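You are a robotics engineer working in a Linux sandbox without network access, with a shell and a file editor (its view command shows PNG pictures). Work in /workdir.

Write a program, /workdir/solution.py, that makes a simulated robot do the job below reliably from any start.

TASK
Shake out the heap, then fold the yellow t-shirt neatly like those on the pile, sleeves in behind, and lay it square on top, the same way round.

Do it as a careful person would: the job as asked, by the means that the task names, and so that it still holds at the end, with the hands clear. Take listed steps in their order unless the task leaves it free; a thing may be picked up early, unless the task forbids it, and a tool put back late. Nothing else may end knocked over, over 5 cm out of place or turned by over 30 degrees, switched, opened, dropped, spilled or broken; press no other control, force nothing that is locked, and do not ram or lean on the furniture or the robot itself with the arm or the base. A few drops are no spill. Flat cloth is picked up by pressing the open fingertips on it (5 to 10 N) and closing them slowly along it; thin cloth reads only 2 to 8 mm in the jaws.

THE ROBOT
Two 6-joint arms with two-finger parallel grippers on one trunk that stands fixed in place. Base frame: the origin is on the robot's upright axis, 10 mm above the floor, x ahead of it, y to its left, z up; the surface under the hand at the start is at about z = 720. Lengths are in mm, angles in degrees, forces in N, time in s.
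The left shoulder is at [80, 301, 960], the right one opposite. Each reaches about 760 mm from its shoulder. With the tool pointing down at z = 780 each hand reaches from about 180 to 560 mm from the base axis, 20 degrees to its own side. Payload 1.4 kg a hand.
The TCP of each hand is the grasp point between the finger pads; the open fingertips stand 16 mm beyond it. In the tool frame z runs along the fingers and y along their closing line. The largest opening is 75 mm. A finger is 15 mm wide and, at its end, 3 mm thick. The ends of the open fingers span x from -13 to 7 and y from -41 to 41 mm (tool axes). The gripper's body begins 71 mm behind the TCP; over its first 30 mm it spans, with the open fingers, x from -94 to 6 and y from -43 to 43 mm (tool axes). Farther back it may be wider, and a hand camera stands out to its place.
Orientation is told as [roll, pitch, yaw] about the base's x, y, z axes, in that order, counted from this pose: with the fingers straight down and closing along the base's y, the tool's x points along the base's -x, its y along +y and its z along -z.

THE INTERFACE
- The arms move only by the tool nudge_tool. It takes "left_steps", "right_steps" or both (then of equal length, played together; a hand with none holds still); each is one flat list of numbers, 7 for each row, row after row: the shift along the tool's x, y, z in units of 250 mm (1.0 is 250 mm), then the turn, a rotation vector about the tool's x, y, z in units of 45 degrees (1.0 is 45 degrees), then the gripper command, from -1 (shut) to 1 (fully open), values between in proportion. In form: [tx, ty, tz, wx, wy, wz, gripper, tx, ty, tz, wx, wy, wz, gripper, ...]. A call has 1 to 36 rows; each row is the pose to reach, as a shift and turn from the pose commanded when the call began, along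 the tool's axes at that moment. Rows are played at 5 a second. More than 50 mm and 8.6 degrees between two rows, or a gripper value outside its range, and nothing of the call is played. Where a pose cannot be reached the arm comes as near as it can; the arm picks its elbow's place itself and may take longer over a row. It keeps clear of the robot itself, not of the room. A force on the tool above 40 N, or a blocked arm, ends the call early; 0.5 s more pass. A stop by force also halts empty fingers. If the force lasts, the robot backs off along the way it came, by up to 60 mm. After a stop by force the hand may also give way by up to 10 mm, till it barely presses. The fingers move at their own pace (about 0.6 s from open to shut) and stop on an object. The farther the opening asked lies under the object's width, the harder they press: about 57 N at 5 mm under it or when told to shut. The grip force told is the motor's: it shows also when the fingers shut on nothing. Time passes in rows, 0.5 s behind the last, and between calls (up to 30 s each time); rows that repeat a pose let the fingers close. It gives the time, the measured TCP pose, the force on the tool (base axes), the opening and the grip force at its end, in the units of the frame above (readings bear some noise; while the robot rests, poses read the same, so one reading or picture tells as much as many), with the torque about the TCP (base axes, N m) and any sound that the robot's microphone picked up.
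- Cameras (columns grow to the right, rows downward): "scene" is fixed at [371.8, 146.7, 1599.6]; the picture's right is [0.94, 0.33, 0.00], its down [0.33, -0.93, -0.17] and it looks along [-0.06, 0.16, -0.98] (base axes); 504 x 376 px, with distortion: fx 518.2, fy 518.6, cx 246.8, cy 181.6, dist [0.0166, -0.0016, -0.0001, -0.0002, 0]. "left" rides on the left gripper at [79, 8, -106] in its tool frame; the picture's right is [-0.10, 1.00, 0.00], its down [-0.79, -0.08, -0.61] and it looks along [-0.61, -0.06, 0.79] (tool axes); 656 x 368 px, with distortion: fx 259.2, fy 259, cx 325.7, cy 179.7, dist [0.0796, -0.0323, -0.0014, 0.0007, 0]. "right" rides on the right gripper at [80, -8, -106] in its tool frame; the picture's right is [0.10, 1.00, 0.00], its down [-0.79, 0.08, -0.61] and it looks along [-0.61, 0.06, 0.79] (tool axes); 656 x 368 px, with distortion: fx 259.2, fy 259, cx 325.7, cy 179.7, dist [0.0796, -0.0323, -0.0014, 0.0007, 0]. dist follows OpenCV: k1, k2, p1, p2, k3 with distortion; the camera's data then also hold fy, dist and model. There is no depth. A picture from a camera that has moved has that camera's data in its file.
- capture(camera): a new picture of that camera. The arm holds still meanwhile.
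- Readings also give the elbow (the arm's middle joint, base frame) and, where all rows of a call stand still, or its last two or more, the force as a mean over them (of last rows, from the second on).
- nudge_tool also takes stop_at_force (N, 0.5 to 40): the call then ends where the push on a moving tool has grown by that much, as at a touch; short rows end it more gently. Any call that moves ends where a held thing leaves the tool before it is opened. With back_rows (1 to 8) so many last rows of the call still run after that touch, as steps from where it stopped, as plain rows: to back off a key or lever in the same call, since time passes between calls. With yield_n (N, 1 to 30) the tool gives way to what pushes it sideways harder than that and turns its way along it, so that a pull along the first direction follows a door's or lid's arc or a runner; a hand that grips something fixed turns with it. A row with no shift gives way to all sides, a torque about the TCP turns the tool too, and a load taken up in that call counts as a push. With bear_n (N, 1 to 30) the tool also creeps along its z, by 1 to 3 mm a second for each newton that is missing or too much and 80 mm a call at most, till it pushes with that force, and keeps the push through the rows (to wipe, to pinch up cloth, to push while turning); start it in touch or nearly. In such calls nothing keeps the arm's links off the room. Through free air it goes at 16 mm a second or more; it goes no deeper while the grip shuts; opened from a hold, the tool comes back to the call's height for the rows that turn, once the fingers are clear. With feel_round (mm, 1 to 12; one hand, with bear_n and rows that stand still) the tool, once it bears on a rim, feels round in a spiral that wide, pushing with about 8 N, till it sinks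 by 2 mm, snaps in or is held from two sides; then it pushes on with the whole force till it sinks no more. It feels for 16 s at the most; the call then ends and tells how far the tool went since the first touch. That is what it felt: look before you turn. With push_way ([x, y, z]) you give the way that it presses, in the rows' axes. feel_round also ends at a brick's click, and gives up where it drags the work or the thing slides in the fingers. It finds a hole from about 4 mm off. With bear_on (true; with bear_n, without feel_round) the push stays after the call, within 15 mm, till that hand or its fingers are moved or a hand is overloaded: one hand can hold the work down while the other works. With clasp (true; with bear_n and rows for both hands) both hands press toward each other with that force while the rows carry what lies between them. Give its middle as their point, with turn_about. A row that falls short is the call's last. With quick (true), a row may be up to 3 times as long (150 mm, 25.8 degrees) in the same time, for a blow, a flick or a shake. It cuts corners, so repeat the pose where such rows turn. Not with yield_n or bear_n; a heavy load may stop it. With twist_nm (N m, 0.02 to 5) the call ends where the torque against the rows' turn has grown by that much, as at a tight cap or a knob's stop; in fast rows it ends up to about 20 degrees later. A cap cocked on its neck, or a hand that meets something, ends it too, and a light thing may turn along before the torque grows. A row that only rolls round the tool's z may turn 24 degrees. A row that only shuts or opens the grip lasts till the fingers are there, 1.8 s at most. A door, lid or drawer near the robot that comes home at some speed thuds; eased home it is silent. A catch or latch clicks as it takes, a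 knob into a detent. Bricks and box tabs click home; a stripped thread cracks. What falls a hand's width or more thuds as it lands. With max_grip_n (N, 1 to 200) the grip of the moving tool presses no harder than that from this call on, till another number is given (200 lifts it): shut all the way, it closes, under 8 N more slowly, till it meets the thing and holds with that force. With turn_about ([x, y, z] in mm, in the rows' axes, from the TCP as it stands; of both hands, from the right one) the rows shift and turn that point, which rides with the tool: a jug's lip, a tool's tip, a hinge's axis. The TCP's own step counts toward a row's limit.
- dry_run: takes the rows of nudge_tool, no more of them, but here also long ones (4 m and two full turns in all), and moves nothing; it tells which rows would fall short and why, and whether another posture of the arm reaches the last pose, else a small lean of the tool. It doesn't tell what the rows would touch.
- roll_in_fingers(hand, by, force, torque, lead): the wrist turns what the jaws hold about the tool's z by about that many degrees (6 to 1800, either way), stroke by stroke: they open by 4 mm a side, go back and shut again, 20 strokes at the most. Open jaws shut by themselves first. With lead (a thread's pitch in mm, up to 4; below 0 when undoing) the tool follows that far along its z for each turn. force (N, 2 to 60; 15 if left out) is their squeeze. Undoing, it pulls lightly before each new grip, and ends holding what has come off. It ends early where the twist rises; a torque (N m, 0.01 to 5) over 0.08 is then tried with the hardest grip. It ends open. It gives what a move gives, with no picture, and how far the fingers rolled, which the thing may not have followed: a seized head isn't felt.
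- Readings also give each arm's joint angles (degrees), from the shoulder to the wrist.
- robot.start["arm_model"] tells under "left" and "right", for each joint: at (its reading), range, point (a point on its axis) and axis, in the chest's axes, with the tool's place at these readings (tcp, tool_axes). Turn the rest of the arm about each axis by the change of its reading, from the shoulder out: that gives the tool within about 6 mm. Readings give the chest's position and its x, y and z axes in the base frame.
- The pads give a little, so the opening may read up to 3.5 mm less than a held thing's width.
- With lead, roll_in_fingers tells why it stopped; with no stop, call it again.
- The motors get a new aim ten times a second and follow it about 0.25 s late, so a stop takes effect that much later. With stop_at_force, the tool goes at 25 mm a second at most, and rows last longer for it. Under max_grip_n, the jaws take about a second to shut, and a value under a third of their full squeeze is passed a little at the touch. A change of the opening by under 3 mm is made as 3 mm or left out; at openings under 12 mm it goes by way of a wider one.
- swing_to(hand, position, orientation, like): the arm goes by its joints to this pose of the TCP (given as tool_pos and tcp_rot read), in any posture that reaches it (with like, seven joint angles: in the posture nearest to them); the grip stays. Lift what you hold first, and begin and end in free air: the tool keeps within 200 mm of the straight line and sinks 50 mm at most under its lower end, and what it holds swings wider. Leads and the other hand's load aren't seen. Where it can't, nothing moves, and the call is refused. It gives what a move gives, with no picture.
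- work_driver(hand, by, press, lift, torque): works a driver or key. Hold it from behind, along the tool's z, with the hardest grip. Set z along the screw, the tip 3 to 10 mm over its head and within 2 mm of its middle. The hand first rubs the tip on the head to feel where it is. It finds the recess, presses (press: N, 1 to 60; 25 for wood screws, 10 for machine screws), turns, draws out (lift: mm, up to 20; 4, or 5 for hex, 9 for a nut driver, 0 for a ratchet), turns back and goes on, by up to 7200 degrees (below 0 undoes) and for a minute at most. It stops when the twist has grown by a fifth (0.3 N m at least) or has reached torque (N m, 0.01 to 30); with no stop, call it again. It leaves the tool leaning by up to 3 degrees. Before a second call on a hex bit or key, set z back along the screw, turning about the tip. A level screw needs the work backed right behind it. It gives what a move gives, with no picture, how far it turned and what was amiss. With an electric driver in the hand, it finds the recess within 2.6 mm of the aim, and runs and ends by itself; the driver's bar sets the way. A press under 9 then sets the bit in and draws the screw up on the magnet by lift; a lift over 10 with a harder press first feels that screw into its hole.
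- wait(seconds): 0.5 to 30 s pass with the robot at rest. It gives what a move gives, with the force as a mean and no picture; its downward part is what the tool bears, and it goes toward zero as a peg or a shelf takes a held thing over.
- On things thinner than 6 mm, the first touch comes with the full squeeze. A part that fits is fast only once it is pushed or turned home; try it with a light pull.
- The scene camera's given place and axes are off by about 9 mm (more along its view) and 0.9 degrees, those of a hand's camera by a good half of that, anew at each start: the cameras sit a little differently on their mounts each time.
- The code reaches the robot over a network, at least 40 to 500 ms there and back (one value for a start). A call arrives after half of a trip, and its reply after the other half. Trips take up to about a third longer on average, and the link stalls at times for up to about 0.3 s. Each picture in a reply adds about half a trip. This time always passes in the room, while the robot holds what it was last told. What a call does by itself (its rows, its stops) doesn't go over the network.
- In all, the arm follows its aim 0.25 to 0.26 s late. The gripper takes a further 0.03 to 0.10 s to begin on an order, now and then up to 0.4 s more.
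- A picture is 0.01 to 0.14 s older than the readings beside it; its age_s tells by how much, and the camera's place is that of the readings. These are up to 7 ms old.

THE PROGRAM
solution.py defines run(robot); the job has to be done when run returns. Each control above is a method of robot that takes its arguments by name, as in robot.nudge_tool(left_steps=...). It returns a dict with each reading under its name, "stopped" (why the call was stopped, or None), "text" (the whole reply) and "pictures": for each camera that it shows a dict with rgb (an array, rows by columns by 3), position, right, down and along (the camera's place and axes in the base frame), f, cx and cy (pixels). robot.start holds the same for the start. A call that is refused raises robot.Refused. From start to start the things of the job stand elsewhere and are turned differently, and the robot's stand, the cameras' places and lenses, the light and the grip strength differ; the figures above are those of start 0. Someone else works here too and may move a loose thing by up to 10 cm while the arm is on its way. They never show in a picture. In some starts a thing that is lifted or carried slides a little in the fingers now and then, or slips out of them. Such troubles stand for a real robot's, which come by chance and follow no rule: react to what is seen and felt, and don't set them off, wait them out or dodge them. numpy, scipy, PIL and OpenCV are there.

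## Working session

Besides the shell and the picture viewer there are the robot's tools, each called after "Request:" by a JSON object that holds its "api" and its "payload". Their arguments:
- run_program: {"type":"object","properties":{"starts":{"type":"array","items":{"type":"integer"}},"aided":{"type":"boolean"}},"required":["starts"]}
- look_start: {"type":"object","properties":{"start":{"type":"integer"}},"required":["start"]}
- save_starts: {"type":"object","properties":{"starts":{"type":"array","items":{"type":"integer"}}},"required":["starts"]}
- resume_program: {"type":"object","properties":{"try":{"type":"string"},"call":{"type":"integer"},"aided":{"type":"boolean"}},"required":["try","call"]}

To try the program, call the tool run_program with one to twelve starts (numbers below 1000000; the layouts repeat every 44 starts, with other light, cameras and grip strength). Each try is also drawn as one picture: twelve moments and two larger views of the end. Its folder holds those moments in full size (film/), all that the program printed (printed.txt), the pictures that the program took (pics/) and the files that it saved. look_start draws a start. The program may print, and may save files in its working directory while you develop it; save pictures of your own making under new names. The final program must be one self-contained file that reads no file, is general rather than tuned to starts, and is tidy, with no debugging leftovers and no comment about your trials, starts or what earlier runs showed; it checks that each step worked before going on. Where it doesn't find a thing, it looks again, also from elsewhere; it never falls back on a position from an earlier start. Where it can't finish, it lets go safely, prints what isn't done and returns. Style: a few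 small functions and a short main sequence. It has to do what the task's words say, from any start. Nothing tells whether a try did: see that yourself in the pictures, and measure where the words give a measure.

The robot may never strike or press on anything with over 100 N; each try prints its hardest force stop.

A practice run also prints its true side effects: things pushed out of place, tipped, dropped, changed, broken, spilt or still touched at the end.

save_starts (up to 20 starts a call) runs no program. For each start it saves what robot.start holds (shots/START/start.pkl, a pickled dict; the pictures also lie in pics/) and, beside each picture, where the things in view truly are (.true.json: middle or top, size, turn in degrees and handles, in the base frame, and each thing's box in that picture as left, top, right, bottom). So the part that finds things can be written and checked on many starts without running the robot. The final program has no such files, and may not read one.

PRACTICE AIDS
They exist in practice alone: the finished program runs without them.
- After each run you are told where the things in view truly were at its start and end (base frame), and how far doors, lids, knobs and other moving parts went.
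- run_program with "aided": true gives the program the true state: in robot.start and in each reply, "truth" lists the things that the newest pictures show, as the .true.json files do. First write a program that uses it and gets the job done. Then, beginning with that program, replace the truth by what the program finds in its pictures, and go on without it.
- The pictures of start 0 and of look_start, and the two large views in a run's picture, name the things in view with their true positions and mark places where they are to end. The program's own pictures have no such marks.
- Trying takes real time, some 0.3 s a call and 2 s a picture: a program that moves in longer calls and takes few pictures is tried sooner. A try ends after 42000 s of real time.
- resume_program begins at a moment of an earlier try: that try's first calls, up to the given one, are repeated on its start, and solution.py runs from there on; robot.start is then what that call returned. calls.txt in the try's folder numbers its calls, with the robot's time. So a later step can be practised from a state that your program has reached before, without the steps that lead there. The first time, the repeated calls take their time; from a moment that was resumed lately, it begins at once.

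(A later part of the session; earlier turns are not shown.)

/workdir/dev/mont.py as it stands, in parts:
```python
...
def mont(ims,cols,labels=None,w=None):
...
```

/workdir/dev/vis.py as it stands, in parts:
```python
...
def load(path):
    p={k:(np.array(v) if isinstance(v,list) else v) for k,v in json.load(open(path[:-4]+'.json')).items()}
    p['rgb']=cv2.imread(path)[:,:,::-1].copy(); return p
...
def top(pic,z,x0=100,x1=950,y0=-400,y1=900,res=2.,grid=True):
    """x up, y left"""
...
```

View /workdir/view/a.png

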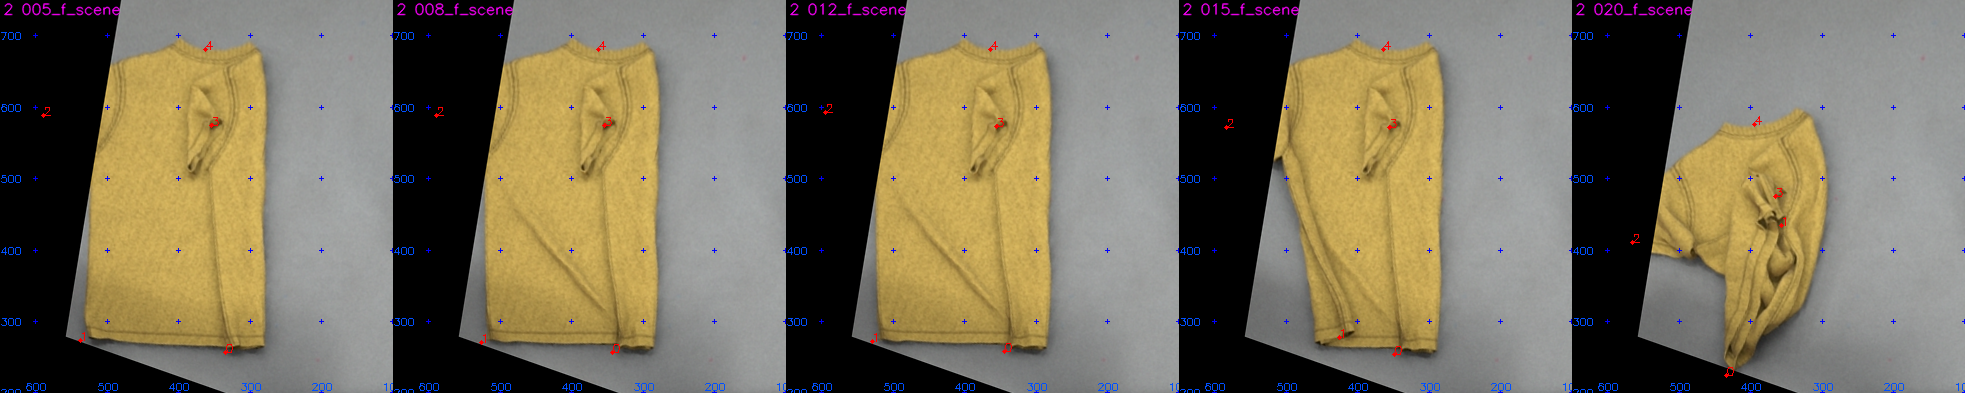

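```bash
cd /workdir && ls && cat dev/lib.py
```

```text
dev
pics
runs
shots
solution.py
start0
view
import time, pickle
import cv2
import numpy as np
from scipy.spatial.transform import Rotation as Rot

DOWN = np.diag([-1.0, 1.0, -1.0])
TIP = np.array([-3.0, 0.0, 16.0])
BASE = {'left': np.array([60.0, 300.0]), 'right': np.array([60.0, -300.0])}
SIDES = ('left', 'right')
import builtins
def print(*a):
    with open('log.txt','a') as f: builtins.print(*a,file=f)
np.set_printoptions(suppress=True)
UP=np.array([0,0,1.])

def rot(axis, deg):
    axis = np.asarray(axis, float)
    return Rot.from_rotvec(axis / np.linalg.norm(axis) * np.radians(deg)).as_matrix()

def heading(deg):
    return np.array([np.cos(np.radians(deg)), np.sin(np.radians(deg))])

def bearing(v):
    return float(np.degrees(np.arctan2(v[1], v[0])))

def attitude(yaw, lean=0.0, toward=None):
    """Fingers down, turned by yaw, then their tips leaned out along the bearing 'toward'."""
    t = heading(yaw if toward is None else toward)
    return rot([t[1], -t[0], 0], lean) @ rot([0, 0, 1], yaw) @ DOWN


def frames(yaw, lean):
    """Tool axes for a level closing line: turned by yaw, the fingertips leaned out ahead by lean."""
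    y, l = np.broadcast_arrays(np.radians(yaw), np.radians(lean))
    cy, sy, cl, sl = np.cos(y), np.sin(y), np.cos(l), np.sin(l)
    return np.stack([np.stack([-cl * cy, -sy, sl * cy], -1), np.stack([-cl * sy, cy, sl * sy], -1), np.stack([-sl, 0 * y, -cl], -1)], -2)

def posture(side, tip, R):
    w = tip - R @ (TIP + [44.0, 0, 166.3])
    d = w[..., :2] - BASE[side]
    az = np.arctan2(d[..., 1], d[..., 0]); c, s = np.cos(az)[..., None], np.sin(az)[..., None]
    out, across = c * R[..., 0, :] + s * R[..., 1, :], c * R[..., 1, :] - s * R[..., 0, :]
    pitch = np.arctan2(out[..., 2], -R[..., 2, 2])
    r = np.linalg.norm(d, axis=-1) - 20 - 74 * np.sin(pitch)
    z = w[..., 2] - 960 + 74 * np.cos(pitch)
    bend = np.arccos(np.clip((r * r + z * z - 264 ** 2 - 252.2 ** 2) / (2 * 264 * 252.2), -1, 1))
    sh = np.arctan2(r, z) - np.arctan2(252.2 * np.sin(bend), 264 + 252.2 * np.cos(bend))
    return np.degrees(np.stack([az, sh, bend, np.pi - pitch - sh - bend, np.arcsin(np.clip(across[..., 2], -1, 1)), np.arctan2(-across[..., 0], across[..., 1])], -1))

LO = np.array([-130, -80, 16, -70, -80, -113]); HI = np.array([130, 110, 156, 98.5, 80, 113])
LEANS = np.arange(-30., 101)
def feasible(side, tip, yaw):
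    q = posture(side, np.asarray(tip, float), frames(yaw, LEANS))
    return LEANS[((q > LO) & (q < HI)).all(-1)]

def lean_for(side, tip, yaw, like=0):
    ok = feasible(side, tip, yaw)
    if not len(ok):
        print('   cannot reach', side, np.round(tip), yaw); return like
    return ok[np.argmin(abs(ok - like))]

def azim(side, p): return bearing(np.asarray(p)[:2] - BASE[side])

def give(side, tip, R, force):
    az, sh, el = np.radians(posture(side, tip, R))[:3]
    out = heading(np.degrees(az))
    t = np.array([(tip[:2] - BASE[side]) @ out, tip[2]])
    j2 = np.array([20.0, 960]); j3 = j2 + 264 * np.array([np.sin(sh), np.cos(sh)])
    j4 = j3 + 252.2 * np.array([np.sin(sh + el), np.cos(sh + el)])
    d = np.zeros(2); ang = 0
    for j, k in ((j2, 80e3), (j3, 80e3), (j4, 40e3)):
        lever = t - j; dq = force * lever[0] / k; ang += dq
        d += dq * np.array([lever[1], -lever[0]])
    return tip + [*(out * d[0]), d[1]], rot([-out[1], out[0], 0], np.degrees(ang)) @ R

class Bot:
    """state of a hand: x, y, h (over table), yaw, lean, opening, press"""
    def __init__(s, robot, zt=None):
        s.robot = robot; s.r = robot.start; s.cmd = {}; s.at = {}; s.n = 0; s.t0 = time.time()
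        if 'left_tool_pos' not in s.r: s.r = robot.wait(seconds=.5); s.n += 1
        s.cap('scene'); s.zt = zt or s.shirt['own_corners'][0][2] - 2
        for a in SIDES: s.resync(a)
    def resync(s, a):
        p, R = s.cmd[a] = s.pose(a)
        g = s.r[a + '_gripper_width'] if s.r[a + '_finger_force'] < 5 else 0
        yaw = bearing(R[:, 1]) - 90; yaw = (yaw + 150) % 360 - 150
        s.at[a] = np.array([p[0], p[1], p[2] - s.floor(a, p), yaw, np.degrees(np.arctan2(-R[2, 0], -R[2, 2])), g, 0])
    def pose(s, a):
        R = Rot.from_euler('xyz', s.r[a + '_tcp_rot'], degrees=True).as_matrix() @ DOWN
        return np.array(s.r[a + '_tool_pos']) + R @ TIP, R
    def floor(s, a, p):
        return s.zt + 1 + 6 * (np.linalg.norm(p[:2] - BASE[a]) / 600) ** 3
    def tip(s, a, st): return np.array([*(st[:2] + heading(st[3]) * 6 * np.tanh(st[4] / 10)), st[2] + s.floor(a, st)])
    def move(s, ways, step=45, quick=False, **kw):
        """ways: side -> list of dict(xy, h, yaw, lean, g, press, n)"""
        turn = 22 if quick else 7.5
        rows = {a: [s.at[a]] for a in ways}
        for k in range(max(map(len, ways.values()))):
            ends = {}; n = 1
            for a, way in ways.items():
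                w = way[k] if k < len(way) else {}; o = rows[a][-1]
                e = np.array([*np.asarray(w.get('xy', o))[:2], w.get('h', o[2]), w.get('yaw', o[3]), w.get('lean', o[4]), w.get('g', o[5]), w.get('press', 0)], float)
                e[4] = lean_for(a, s.tip(a, e), e[3], e[4]); ends[a] = e
                n = max(n, w.get('n', 1), np.linalg.norm((e - o)[:3]) / w.get('step', step), np.linalg.norm((e - o)[3:5]) / turn)
            for a in ways: rows[a] += list(np.linspace(rows[a][-1], ends[a], int(np.ceil(n - 1e-6)) + 1)[1:])
        for a in ways:
            for r in rows[a][1:]: r[4] = lean_for(a, s.tip(a, r), r[3], r[4])
        out = {a: [] for a in ways}
        for k in range(1, len(rows[a])):
            n = max(int(np.ceil(np.linalg.norm((rows[a][k] - rows[a][k - 1])[3:5]) / (turn + 1))) for a in ways) or 1
            for a in ways:
                for r in np.linspace(rows[a][k - 1], rows[a][k], n + 1)[1:]:
                    out[a].append((*give(a, s.tip(a, r), frames(r[3], r[4]), r[6]), r[5]))
                s.at[a] = rows[a][k]
        if quick: kw['quick'] = True
        return s.play(out, **kw)
    def play(s, rows, **kw):
        n = max(len(v) for v in rows.values())
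        for k in range(0, n, 36):
            args = {}
            for a, rr in rows.items():
                rr = rr[k:k + 36]
                p0, R0 = s.cmd[a]; flat = []
                for p, R, g in rr:
                    flat += list(R0.T @ ((p - R @ TIP) - (p0 - R0 @ TIP)) / 250)
                    flat += list(Rot.from_matrix(R0.T @ R).as_rotvec(degrees=True) / 45) + [g / 37.5 - 1]
                args[a + '_steps'] = [float(v) for v in flat]
                s.cmd[a] = rr[-1][:2]
            t = s.r['time_s']
            s.r = s.robot.nudge_tool(**args, **kw); s.n += 1
            for a in rows:
                p, R = s.pose(a)
                print(f"[{s.n} t={s.r['time_s']} w={time.time()-s.t0:.0f} n={len(rr)} over={s.r['time_s']-t-.2*len(rr):.1f}] {a[0]} tip {p.round()} err {(p - s.cmd[a][0]).round()} F {s.r[a+'_wrist_force']} g {s.r[a+'_gripper_width']}", s.r['stopped'] or '')
                if s.r['stopped'] or any(k.startswith(a + ' hand out of reach') for k in s.r): s.resync(a)
            known = ('time_s', 'tool_pos', 'tcp_rot', 'wrist_force', 'moment', 'gripper_width', 'finger_force', 'joint angles', 'elbow', 'chest', 'joints allow', 'mean force', 'stops so far')
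            for l in s.r['text'].split('\n'):
                if not any(k in l.split(':')[0] for k in known): print('     !', l)
            if s.r['stopped']: break
        return s.r
    def cap(s, c):
        r = s.robot.capture(camera=c); s.n += 1
        for t in r.get('truth', []):
            if t['name'] == 'yellow t-shirt':
                s.shirt = t; s.own = np.array(t['own_corners'] + [t['neck']]); print(f'[{s.n}] cap {c} own', s.own.astype(int).tolist(), 'open', t['lies_open'], 'top', t['top_z'])
        return r['pictures'][c]
    def snap(s, name, *cams):
        for c in cams:
            p = s.cap(c); cv2.imwrite(f'{s.n:03d}_{name}_{c}.png', p['rgb'][:, :, ::-1])
            import json
            json.dump({**{k: (v.tolist() if isinstance(v, np.ndarray) else v) for k, v in p.items() if k != 'rgb'}, 'shirt': getattr(s, 'shirt', None), 'zt': s.zt}, open(f'{s.n:03d}_{name}_{c}.json', 'w'))

def W(xy=None, h=None, yaw=None, lean=None, g=None, **kw):
    return {k: v for k, v in dict(xy=xy, h=h, yaw=yaw, lean=lean, g=g, **kw).items() if v is not None}

def pinch(xy, yaw, opening=35, force=5, high=70, lean=0):
    return [W(xy, high, yaw, lean, opening), W(h=25, lean=lean), W(h=6), W(h=0, press=force * .6), W(press=force), W(g=0, press=force * 1.3, n=5), W(press=force, n=2), W(h=8)]

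def park(b):
    b.move({'left': [W([190, 660], 200, 75, 10)], 'right': [W([260, -80], 270, 55, 15)]})
```

```bash
cd /workdir && ls dev runs && cat dev/mk.sh dev/last.sh dev/tops.py dev/vis.py && sed -n '/^def run/,$p' solution.py && cat runs/012_start2/log.txt
```

```text
dev:
chain.py
last.sh
lib.py
mk.sh
mont.py
show.sh
tops.py
truth.py
vis.py

runs:
002_start2
003_start0
004_start3
005_start0
005_start1
005_start12
005_start19
006_start0
006_start1
006_start10
006_start11
006_start14
006_start15
006_start17
006_start18
006_start2
006_start3
006_start4
006_start8
007_start2
008_start3
009_start2
010_start2
011_start2
012_start2
#!/bin/bash
cat /workdir/dev/lib.py - > /workdir/solution.py
#!/bin/bash
# last.sh patterns cols res [box]
cd /workdir; d=$(ls -d runs/* | tail -1); date +%d-%H:%M; [ -z "$Q" ] && grep -v 'cap [lr]' $d/log.txt | sed 's/ F \[[^]]*\]//' | cut -c1-150; tail -5 $d/printed.txt; n=$(basename $d | cut -c1-3); python3 dev/tops.py $n "$@"
import sys,glob,os; sys.path.insert(0,'/workdir/dev')
from vis import *; from mont import mont
# tops.py runprefix pattern cols res [x0 x1 y0 y1]
run,pat,cols,res=sys.argv[1:5]; box=[float(v) for v in sys.argv[5:9]] or [100,850,-50,850]
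ims=[];lab=[]
for d in sorted(glob.glob(f'/workdir/runs/{run}*'),key=lambda d:(d.split('/')[-1][:3],int(''.join(c for c in d.split('start')[-1].split('_')[0] if c.isdigit())))):
    for f in sorted(sum([glob.glob(f'{d}/*{p}.png') for p in pat.split(',')],[])):
        if f.endswith('film.png'): continue
        p=load(f); r=float(res)
        if r>50: im=cv2.resize(p['rgb'][:,:,::-1],(int(r),int(r*p['rgb'].shape[0]/p['rgb'].shape[1])),interpolation=cv2.INTER_AREA)
        else:
            im=top(p,p['zt']+4,*box,r)
            if p.get('shirt'):
                t=p['shirt']
                for k,q in enumerate(t['own_corners']+[t['neck']]):
                    q=(int((box[3]-q[1])/r),int((box[1]-q[0])/r)); cv2.circle(im,q,2,(0,0,255),-1); cv2.putText(im,str(k),q,0,.4,(0,0,255))
        ims.append(im); lab.append(d.split('start')[-1]+' '+os.path.basename(f)[:-4])
cv2.imwrite('/workdir/view/a.png',mont(ims,int(cols),lab))
import cv2,json,numpy as np
def load(path):
    p={k:(np.array(v) if isinstance(v,list) else v) for k,v in json.load(open(path[:-4]+'.json')).items()}
    p['rgb']=cv2.imread(path)[:,:,::-1].copy(); return p
def project(pic,P):
    d=np.asarray(P,float)-pic['position']
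    z=d@pic['along']; z=np.where(z>1,z,np.nan); x=d@pic['right']/z; y=d@pic['down']/z
    k1,k2,p1,p2,k3=pic['dist']; r=x*x+y*y; r=np.where(r<2.6,r,np.nan); f=1+k1*r+k2*r*r+k3*r**3
    return np.nan_to_num(np.stack([pic['f']*(x*f+2*p1*x*y+p2*(r+2*x*x))+pic['cx'],pic['fy']*(y*f+p1*(r+2*y*y)+2*p2*x*y)+pic['cy']],-1),nan=-99)
def top(pic,z,x0=100,x1=950,y0=-400,y1=900,res=2.,grid=True):
    """x up, y left"""
    X,Y=np.meshgrid(np.arange(x1,x0,-res),np.arange(y1,y0,-res),indexing='ij')
    uv=project(pic,np.stack([X,Y,np.full_like(X,z)],-1)).astype(np.float32)
    im=cv2.remap(pic['rgb'],uv[...,0],uv[...,1],cv2.INTER_CUBIC)[:,:,::-1].copy()
    if grid:
        for x in range(-200,1200,100):
            for y in range(-500,1200,100):
                cv2.drawMarker(im,(int((y1-y)/res),int((x1-x)/res)),(255,0,0),0,4)
            cv2.putText(im,str(x),(0,int((x1-x)/res)+4),0,.35,(255,80,0))
        for y in range(-500,1200,100): cv2.putText(im,str(y),(int((y1-y)/res)-10,im.shape[0]-3),0,.35,(255,80,0))
    return im
def run(robot):
    b=Bot(robot,733); c=b.own
    o=(c[0]+c[1])[:2]/2+[4,-3]; U=c[4][:2]-o; U/=np.linalg.norm(U); V=np.array([-U[1],U[0]])
    P=lambda u,v:o+u*U+v*V
    def carry(p,q,yaw=0,high=.8,op=36):
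        r=np.linalg.norm(q-p)/2; e=(q-p)/r/2
        way=pinch(p,yaw,op,high=60)
        for t in (30,60,90,120,150): way.append(W(p+(q-p)*(1-np.cos(np.radians(t)))/2,8+high*r*np.sin(np.radians(t)),lean=0,step=30))
        way+=[W(q,16,lean=0,n=2),W(q+4*e,16,g=30,n=3),W(q+25*e,25),W(h=70)]
        b.move({'left':way}); b.move({'left':[W([220,680],150,70,10)]}); b.snap('f','scene')
    carry(P(285,-200),P(285,12),high=.5)
    carry(b.own[0,:2]+18*U+10*V,P(18,-42))
    carry(P(285,200),P(285,-12),15,high=.5)
    carry(b.own[1,:2]+18*U-10*V,P(18,42))
    b.move({'left':pinch(P(22,72),10,42),'right':pinch(P(22,-72),55,42)})
    def pair(pts,**kw):
        b.move({'left':[W(P(u,v+70),h,10,0) for u,v,h in pts],'right':[W(P(u,v-70),h,55,0) for u,v,h in pts]},**kw)
    pair([(10,-30,60),(0,-60,130),(-5,-60,195),(60,-60,178),(120,-60,135),(160,-60,80),(175,-60,35)],step=30)
    b.move({a:[W(g=35,h=37,n=2),W(b.at[a][:2]+[15,0],50),W(h=110)] for a in SIDES})
    park(b); b.snap('f','scene')
[1] cap scene own [[260, 227, 735], [268, 539, 742], [586, 589, 741], [571, 140, 737], [682, 369, 735]] open 0.96 top 761.0
[2 t=69.0 w=30 n=36 over=1.4] l tip [554. 374. 772.] err [-1.  4.  0.] F [10.1, 1.0, 0.1] g 2.5 
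[3 t=71.5 w=43 n=7 over=1.1] l tip [556. 414. 801.] err [-1.  4. -7.] F [-5.3, -0.8, -0.3] g 29.8 
[4 t=74.4 w=45 n=10 over=0.9] l tip [223. 687. 887.] err [1. 3. 2.] F [-1.9, -4.0, -0.2] g 29.8 
[5] cap scene own [[257, 335, 754], [273, 538, 744], [589, 589, 743], [575, 354, 745], [681, 362, 736]] open 0.72 top 765.0
[6 t=88.0 w=120 n=34 over=6.8] l tip [306. 324. 802.] err [ 1.  2. -2.] F [0.0, -0.2, -1.8] g 29.5 
[7 t=90.8 w=122 n=10 over=0.8] l tip [223. 685. 886.] err [ 1.  1. -0.] F [-2.7, -7.6, -1.6] g 29.5 
[8] cap scene own [[257, 343, 755], [271, 526, 741], [589, 589, 743], [574, 354, 745], [681, 362, 736]] open 0.7 top 765.0
[9 t=99.4 w=147 n=36 over=1.4] l tip [555. 363. 754.] err [1. 6. 1.] F [-3.4, -0.2, 1.7] g 30.2 
[10 t=100.7 w=151 n=2 over=0.9] l tip [553. 340. 802.] err [-1.  4. -5.] F [6.6, 0.5, -0.9] g 30.2 
[11 t=103.7 w=152 n=11 over=0.8] l tip [218. 687. 883.] err [-4.  3. -3.] F [-2.9, -6.5, -0.5] g 30.2 
[12] cap scene own [[258, 344, 754], [272, 529, 742], [593, 595, 743], [573, 356, 745], [681, 364, 736]] open 0.71 top 765.0
[13 t=111.9 w=186 n=34 over=1.4] l tip [286. 403. 805.] err [-0.  6.  0.] F [-1.7, -1.0, -1.3] g 30.2 
[14 t=114.8 w=187 n=10 over=0.9] l tip [219. 688. 885.] err [-2.  3. -1.] F [-1.7, -5.0, -1.4] g 30.2 
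[15] cap scene own [[254, 348, 756], [278, 426, 752], [572, 583, 742], [572, 356, 745], [681, 364, 736]] open 0.63 top 765.0
[16 t=120.5 w=209 n=22 over=1.3] l tip [291. 450. 741.] err [-1. -1. -1.] F [1.9, 0.9, -0.8] g 3.8 
[16 t=120.5 w=209 n=22 over=1.3] r tip [287. 309. 754.] err [-4. -3.  5.] F [-3.9, -10.4, 0.8] g 0.0 
[17 t=125.3 w=243 n=20 over=0.8] l tip [440. 387. 771.] err [-3.  2.  1.] F [-4.2, -1.2, 0.8] g 3.8 
[17 t=125.3 w=243 n=20 over=0.8] r tip [440. 247. 784.] err [-3. -4.  6.] F [-7.1, -9.4, 1.2] g 0.0 
[18 t=127.2 w=254 n=5 over=0.9] l tip [455. 389. 838.] err [-3.  4. -8.] F [0.4, -0.1, -0.7] g 34.5 
[18 t=127.2 w=254 n=5 over=0.9] r tip [455. 243. 853.] err [-3. -7.  0.] F [4.9, 7.8, -0.4] g 35.2 
[19 t=130.0 w=257 n=10 over=0.8] l tip [190. 666. 932.] err [-1.  1. -4.] F [-0.1, -0.4, 0.2] g 34.5 
[19 t=130.0 w=257 n=10 over=0.8] r tip [ 266.  -80. 1007.] err [ 3. -4.  2.] F [1.5, 1.9, 0.7] g 35.2 
[20] cap scene own [[225, 434, 752], [434, 357, 770], [411, 565, 742], [475, 365, 747], [576, 395, 735]] open 0.4 top 794.0
```

View /workdir/start0/pics/000_scene.png

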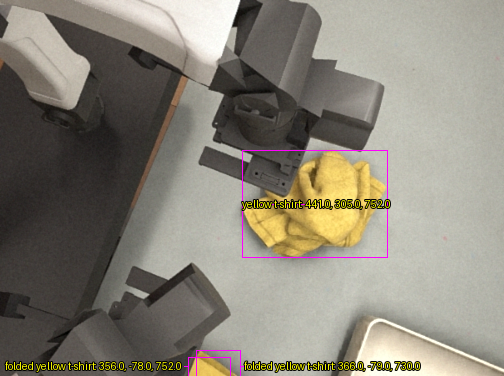

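```bash
cd /workdir && Q=1 dev/last.sh scene 3 1.6 150 780 80 720; ls shots/0 shots/0/pics; cat shots/0/pics/*scene*.true.json | head -120
```

```text
04-00:13
shots/0:
pics
start.pkl

shots/0/pics:
000_left.json
000_left.png
000_left.true.json
000_right.json
000_right.png
000_right.true.json
000_scene.json
000_scene.png
000_scene.true.json
{"time_s": 0.0, "things": [{"name": "yellow t-shirt", "centre": [441.0, 305.0, 752.0], "corners": [[322.0, 261.0, 729.0], [394.0, 208.0, 722.0], [542.0, 373.0, 724.0], [495.0, 405.0, 724.0]], "top_z": 831.0, "own_corners": [[438.0, 384.0, 722.0], [445.0, 312.0, 722.0], [341.0, 258.0, 721.0], [519.0, 358.0, 721.0]], "lies_open": 0.2, "neck": [416.0, 222.0, 725.0], "box": [242, 150, 387, 257]}, {"name": "folded yellow t-shirt", "centre": [356.0, -78.0, 752.0], "size": [189.0, 229.0, 21.0], "yaw": -105.0, "tilt": 0, "foot_top_z": [741.0, 762.0], "box": [188, 357, 230, 378]}, {"name": "folded yellow t-shirt", "centre": [366.0, -79.0, 730.0], "size": [189.0, 229.0, 21.0], "yaw": -108.0, "tilt": 0, "foot_top_z": [718.0, 743.0], "box": [196, 350, 240, 378]}]}
```

View /workdir/view/a.png

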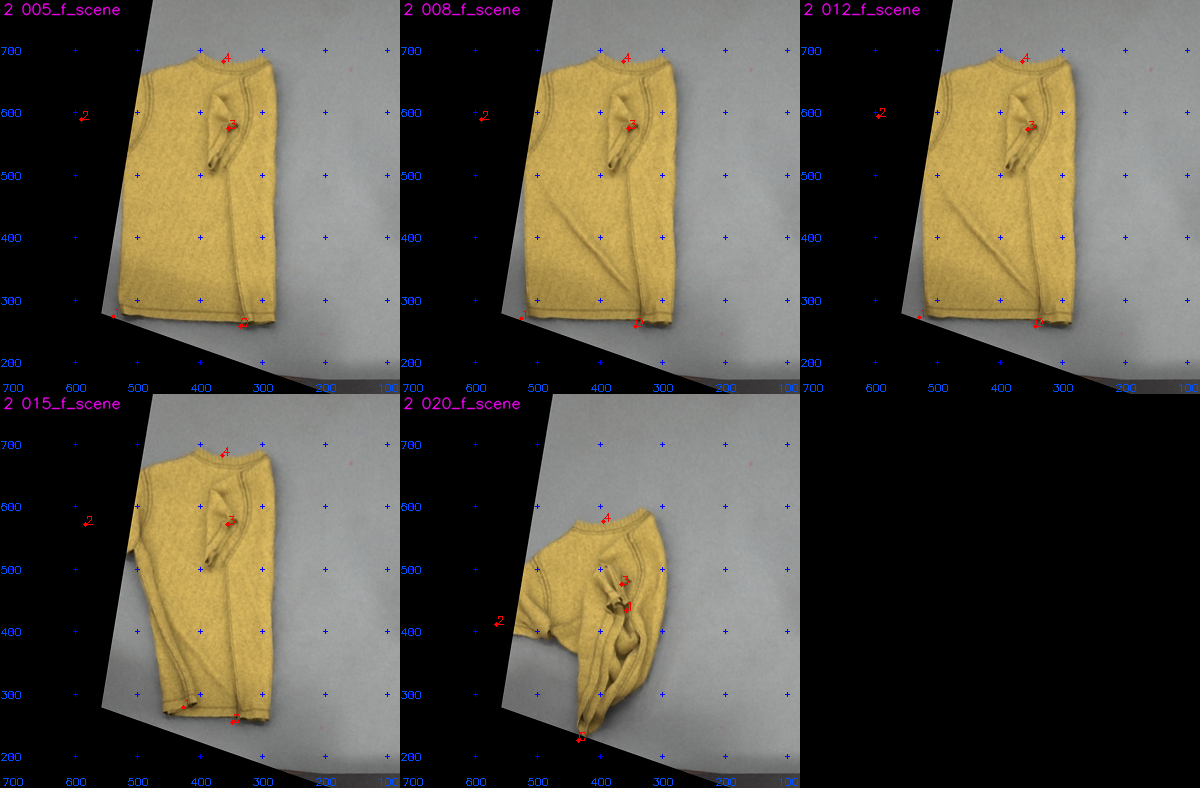

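```bash
cd /workdir && ls runs/005_start0 runs/005_start0/pics | head -70; cat runs/005_start0/calls.txt | cut -c1-120 | head -30; cat dev/mont.py dev/truth.py
```

```text
runs/005_start0:
calls.txt
film
film.png
log.pkl
pics
printed.txt
solution.py

runs/005_start0/pics:
000_left.json
000_left.png
000_right.json
000_right.png
000_scene.json
000_scene.png
001_scene.json
001_scene.png
005_left.json
005_left.png
006_scene.json
006_scene.png
008_left.json
008_left.png
009_scene.json
009_scene.png
011_left.json
011_left.png
012_scene.json
012_scene.png
014_left.json
014_left.png
015_scene.json
015_scene.png
017_left.json
017_left.png
018_scene.json
018_scene.png
020_left.json
020_left.png
021_scene.json
021_scene.png
030_left.json
030_left.png
031_scene.json
031_scene.png
040_left.json
040_left.png
041_scene.json
041_scene.png
050_left.json
050_left.png
051_scene.json
051_scene.png
060_left.json
060_left.png
061_scene.json
061_scene.png
063_scene.json
063_scene.png
065_right.json
065_right.png
066_scene.json
066_scene.png
068_right.json
068_right.png
069_scene.json
069_scene.png
071_right.json
071_right.png
1 0.1 s capture
2 2.9 s nudge_tool
3 5.3 s nudge_tool
4 5.5 s capture
5 5.7 s capture
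6 7.0 s nudge_tool
7 7.2 s capture
8 7.4 s capture
9 9.6 s nudge_tool
10 9.7 s capture
11 10.0 s capture
12 13.4 s nudge_tool
13 13.5 s capture
14 13.7 s capture
15 16.1 s nudge_tool
16 16.2 s capture
17 16.5 s capture
18 18.3 s nudge_tool
19 18.5 s capture
20 18.7 s capture
21 23.2 s nudge_tool
22 24.1 s nudge_tool
23 25.0 s nudge_tool
24 25.9 s nudge_tool
25 26.7 s nudge_tool
26 27.6 s nudge_tool
27 28.5 s nudge_tool
28 28.6 s capture
29 28.9 s capture
30 32.2 s nudge_tool
import cv2,sys,numpy as np
def mont(ims,cols,labels=None,w=None):
    out=[]
    for i,im in enumerate(ims):
        if isinstance(im,str): im=cv2.imread(im)
        if w: im=cv2.resize(im,(w,int(im.shape[0]*w/im.shape[1])),interpolation=cv2.INTER_AREA if w<im.shape[1] else cv2.INTER_CUBIC)
        im=im.copy()
        if im.ndim==2: im=cv2.cvtColor(im,cv2.COLOR_GRAY2BGR)
        if labels: cv2.putText(im,str(labels[i]),(3,14),0,0.5,(255,0,255),1,cv2.LINE_AA)
        out.append(im)
    H=max(i.shape[0] for i in out);W=max(i.shape[1] for i in out)
    rows=(len(out)+cols-1)//cols
    M=np.zeros((rows*H,cols*W,3),np.uint8)
    for i,im in enumerate(out):
        M[i//cols*H:i//cols*H+im.shape[0],i%cols*W:i%cols*W+im.shape[1]]=im
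    return M
if __name__=='__main__':
    o,cols,w=sys.argv[1:4]; fs=sys.argv[4:]
    cv2.imwrite(o,mont(fs,int(cols),[f.replace('/pics','')[-26:-4] for f in fs],int(w)))
import pickle,json,numpy as np
for i in range(20):
    s=pickle.load(open(f'shots/{i}/start.pkl','rb'))
    T={}
    for c in ('scene','left','right'):
        for t in json.load(open(f'shots/{i}/pics/000_{c}.true.json'))['things']:
            T[(t['name'],tuple(t.get('centre',())))]=t
    p=s['pictures']['scene']
    print(i,'cam',p['position'],p['along'].round(2),p['f'],p['rgb'].shape,'hand',s['pictures']['left']['f'],s['pictures']['left']['rgb'].shape,s['pictures']['left']['model'],s['left_tool_pos'],s['right_tool_pos'],s['chest position'])
    for t in T.values():
        print('    ',{k:v for k,v in t.items() if k not in('box','corners','tilt')})
```

```bash
cd /workdir && cat > /tmp/a.py <<'E'
import sys,json; sys.path.insert(0,'dev')
from vis import *; from mont import mont
ims=[];lab=[]
for s in range(20):
    p=load(f'shots/{s}/pics/000_scene.png'); T={}
    th=[]
    for c in ('scene','left','right'): th+=json.load(open(f'shots/{s}/pics/000_{c}.true.json'))['things']
    sh=[t for t in th if t['name']=='yellow t-shirt'][0]; zt=sh['own_corners'][0][2]-2
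    r=4.; box=(80,950,-400,850)
    im=top(p,zt,*box,r,grid=False); f=lambda q:(int((box[3]-q[1])/r),int((box[1]-q[0])/r))
    for t in th:
        if 'folded' in t['name']:
            a=np.radians(t['yaw']); R=np.array([[np.cos(a),-np.sin(a)],[np.sin(a),np.cos(a)]])
            c=np.array([[1,1],[1,-1],[-1,-1],[-1,1]])*[94.5,114.5]@R.T+t['centre'][:2]
            cv2.polylines(im,[np.array([f(q) for q in c])],True,(0,0,255))
    cv2.circle(im,f((60,-300)),int(650/r),(0,255,0)); cv2.circle(im,f((60,300)),int(650/r),(255,255,0))
    for y in (300,600): cv2.drawMarker(im,f((400,y)),(255,0,0),0,6)
    ims.append(im); lab.append(str(s))
cv2.imwrite('view/a.png',mont(ims,5,lab))
E
python3 /tmp/a.py
```

```text
(no output)
```

View /workdir/view/a.png

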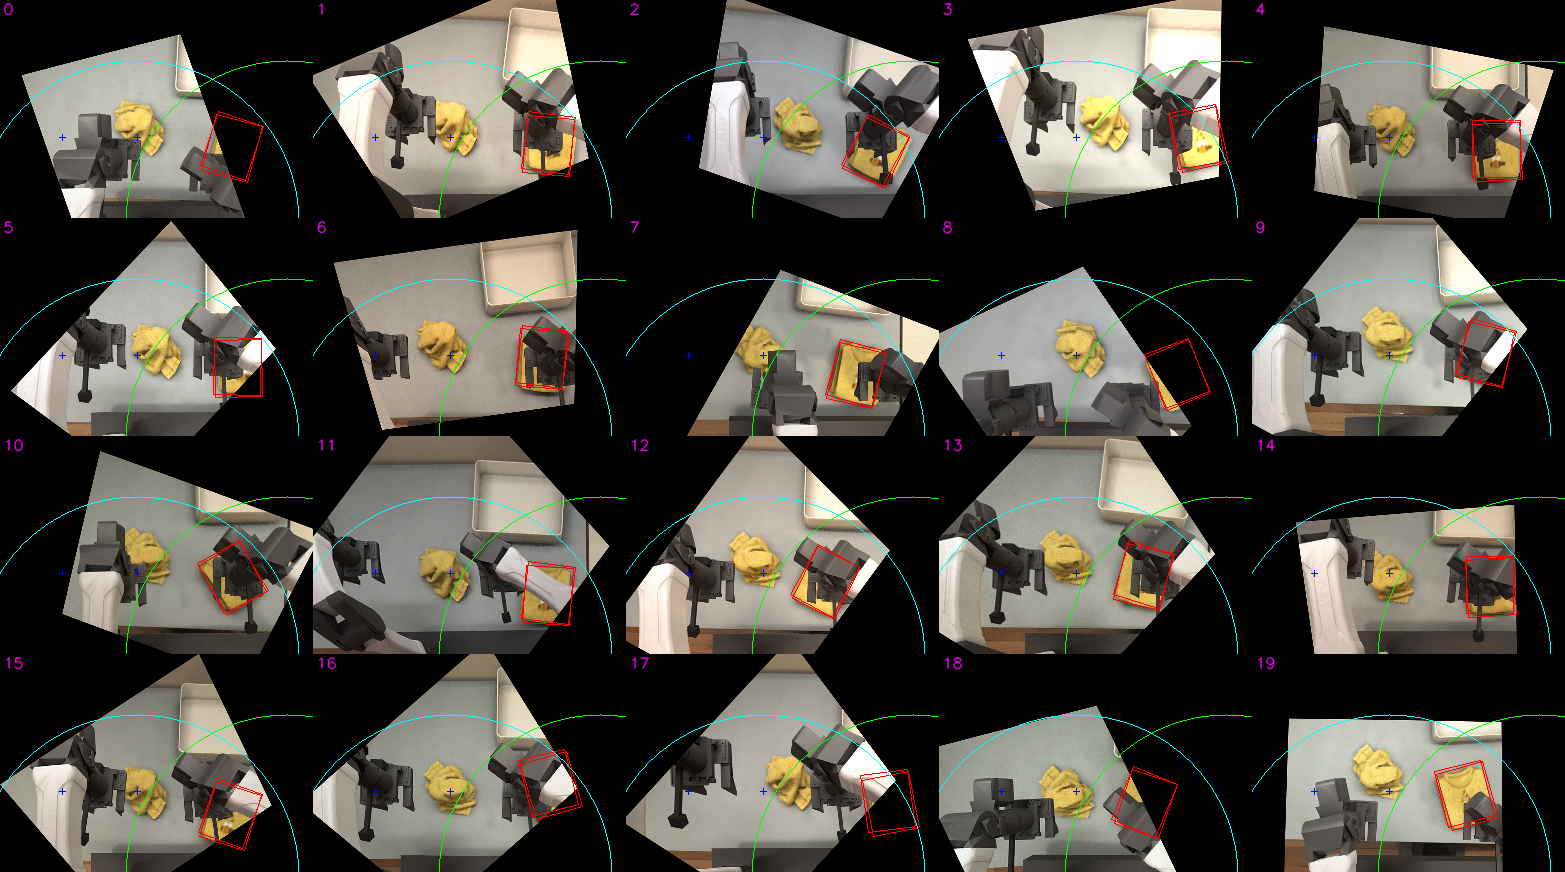

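```bash
cd /workdir && sed -n '/^def run/,$p' runs/005_start0/solution.py; python3 dev/mont.py view/a.png 4 400 $(ls runs/005_start1/pics/*left.png | tail -n +2 | head -10) $(ls runs/005_start1/pics/*right.png | tail -n +2| head -6)
```

```text
def run(robot):
    np.set_printoptions(suppress=True)
    print('WALL',time.time())
    b=Bot(robot); b.cap('scene'); c=np.array(b.shirt['own_corners']); zt=c[0,2]-2
    pile=[t for t in robot.start['truth'] if t['name'].startswith('folded')][0]['centre']
    px,py,pz=pile
    b.go('right',([250,-350,950],attitude(0,0),None))
    for d,yaw,lean in (((0,60,200),-40,10),((-30,60,120),-50,0),((30,0,60),0,15),((0,0,60),-100,15),((60,0,230),-45,30),((-50,120,150),-50,-20)):
        p=np.array(pile)+d; b.go('left',(p,attitude(yaw,lean,bearing(p[:2]-BASE['left'])),None)); b.cap('left','scene')
    for p,yaw,lean in (((260,500),0,0),((400,560),30,0),((400,560),120,0),((560,560),30,25)):
        R=attitude(yaw,lean,bearing(p-BASE['left']))
        b.go('left',([*b.cmd['left'][0][:2],zt+170],None,None),([*p,zt+170],R,40),([*p,zt+20],R,40))
        for h in (10,5,0,-5,-10,-15):
            b.go('left',([*p,zt+h],R,40))
        b.cap('left','scene')
    b.go('left',([400,560,zt+150],attitude(30),75),([250,560,950],attitude(60),None))
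    b.cap('scene')
    for d,yaw,lean in (((-60,-30,180),30,0),((0,0,100),50,0),((30,0,60),0,15),((0,0,60),100,15),((60,0,230),45,30),((-50,-50,150),30,-20)):
        p=np.array(pile)+d; b.go('right',(p,attitude(yaw,lean,bearing(p[:2]-BASE['right'])),None)); b.cap('right','scene')
    print('WALL',time.time())
    b.go('right',([250,-350,950],attitude(0,0),None))
    p=np.array(b.shirt['centre'])
    b.go('left',([*p[:2],zt+150],attitude(0),75),([*p[:2],zt+70],None,None),(None,None,0,4),([*p[:2],zt+150],None,None),([*p[:2],zt+300],attitude(0,30),None),([*p[:2],zt+500],attitude(0,70),None))
    b.cap('scene','left')
    pickle.dump(b.log,open('log.pkl','wb'))
    print('WALL',time.time())
```

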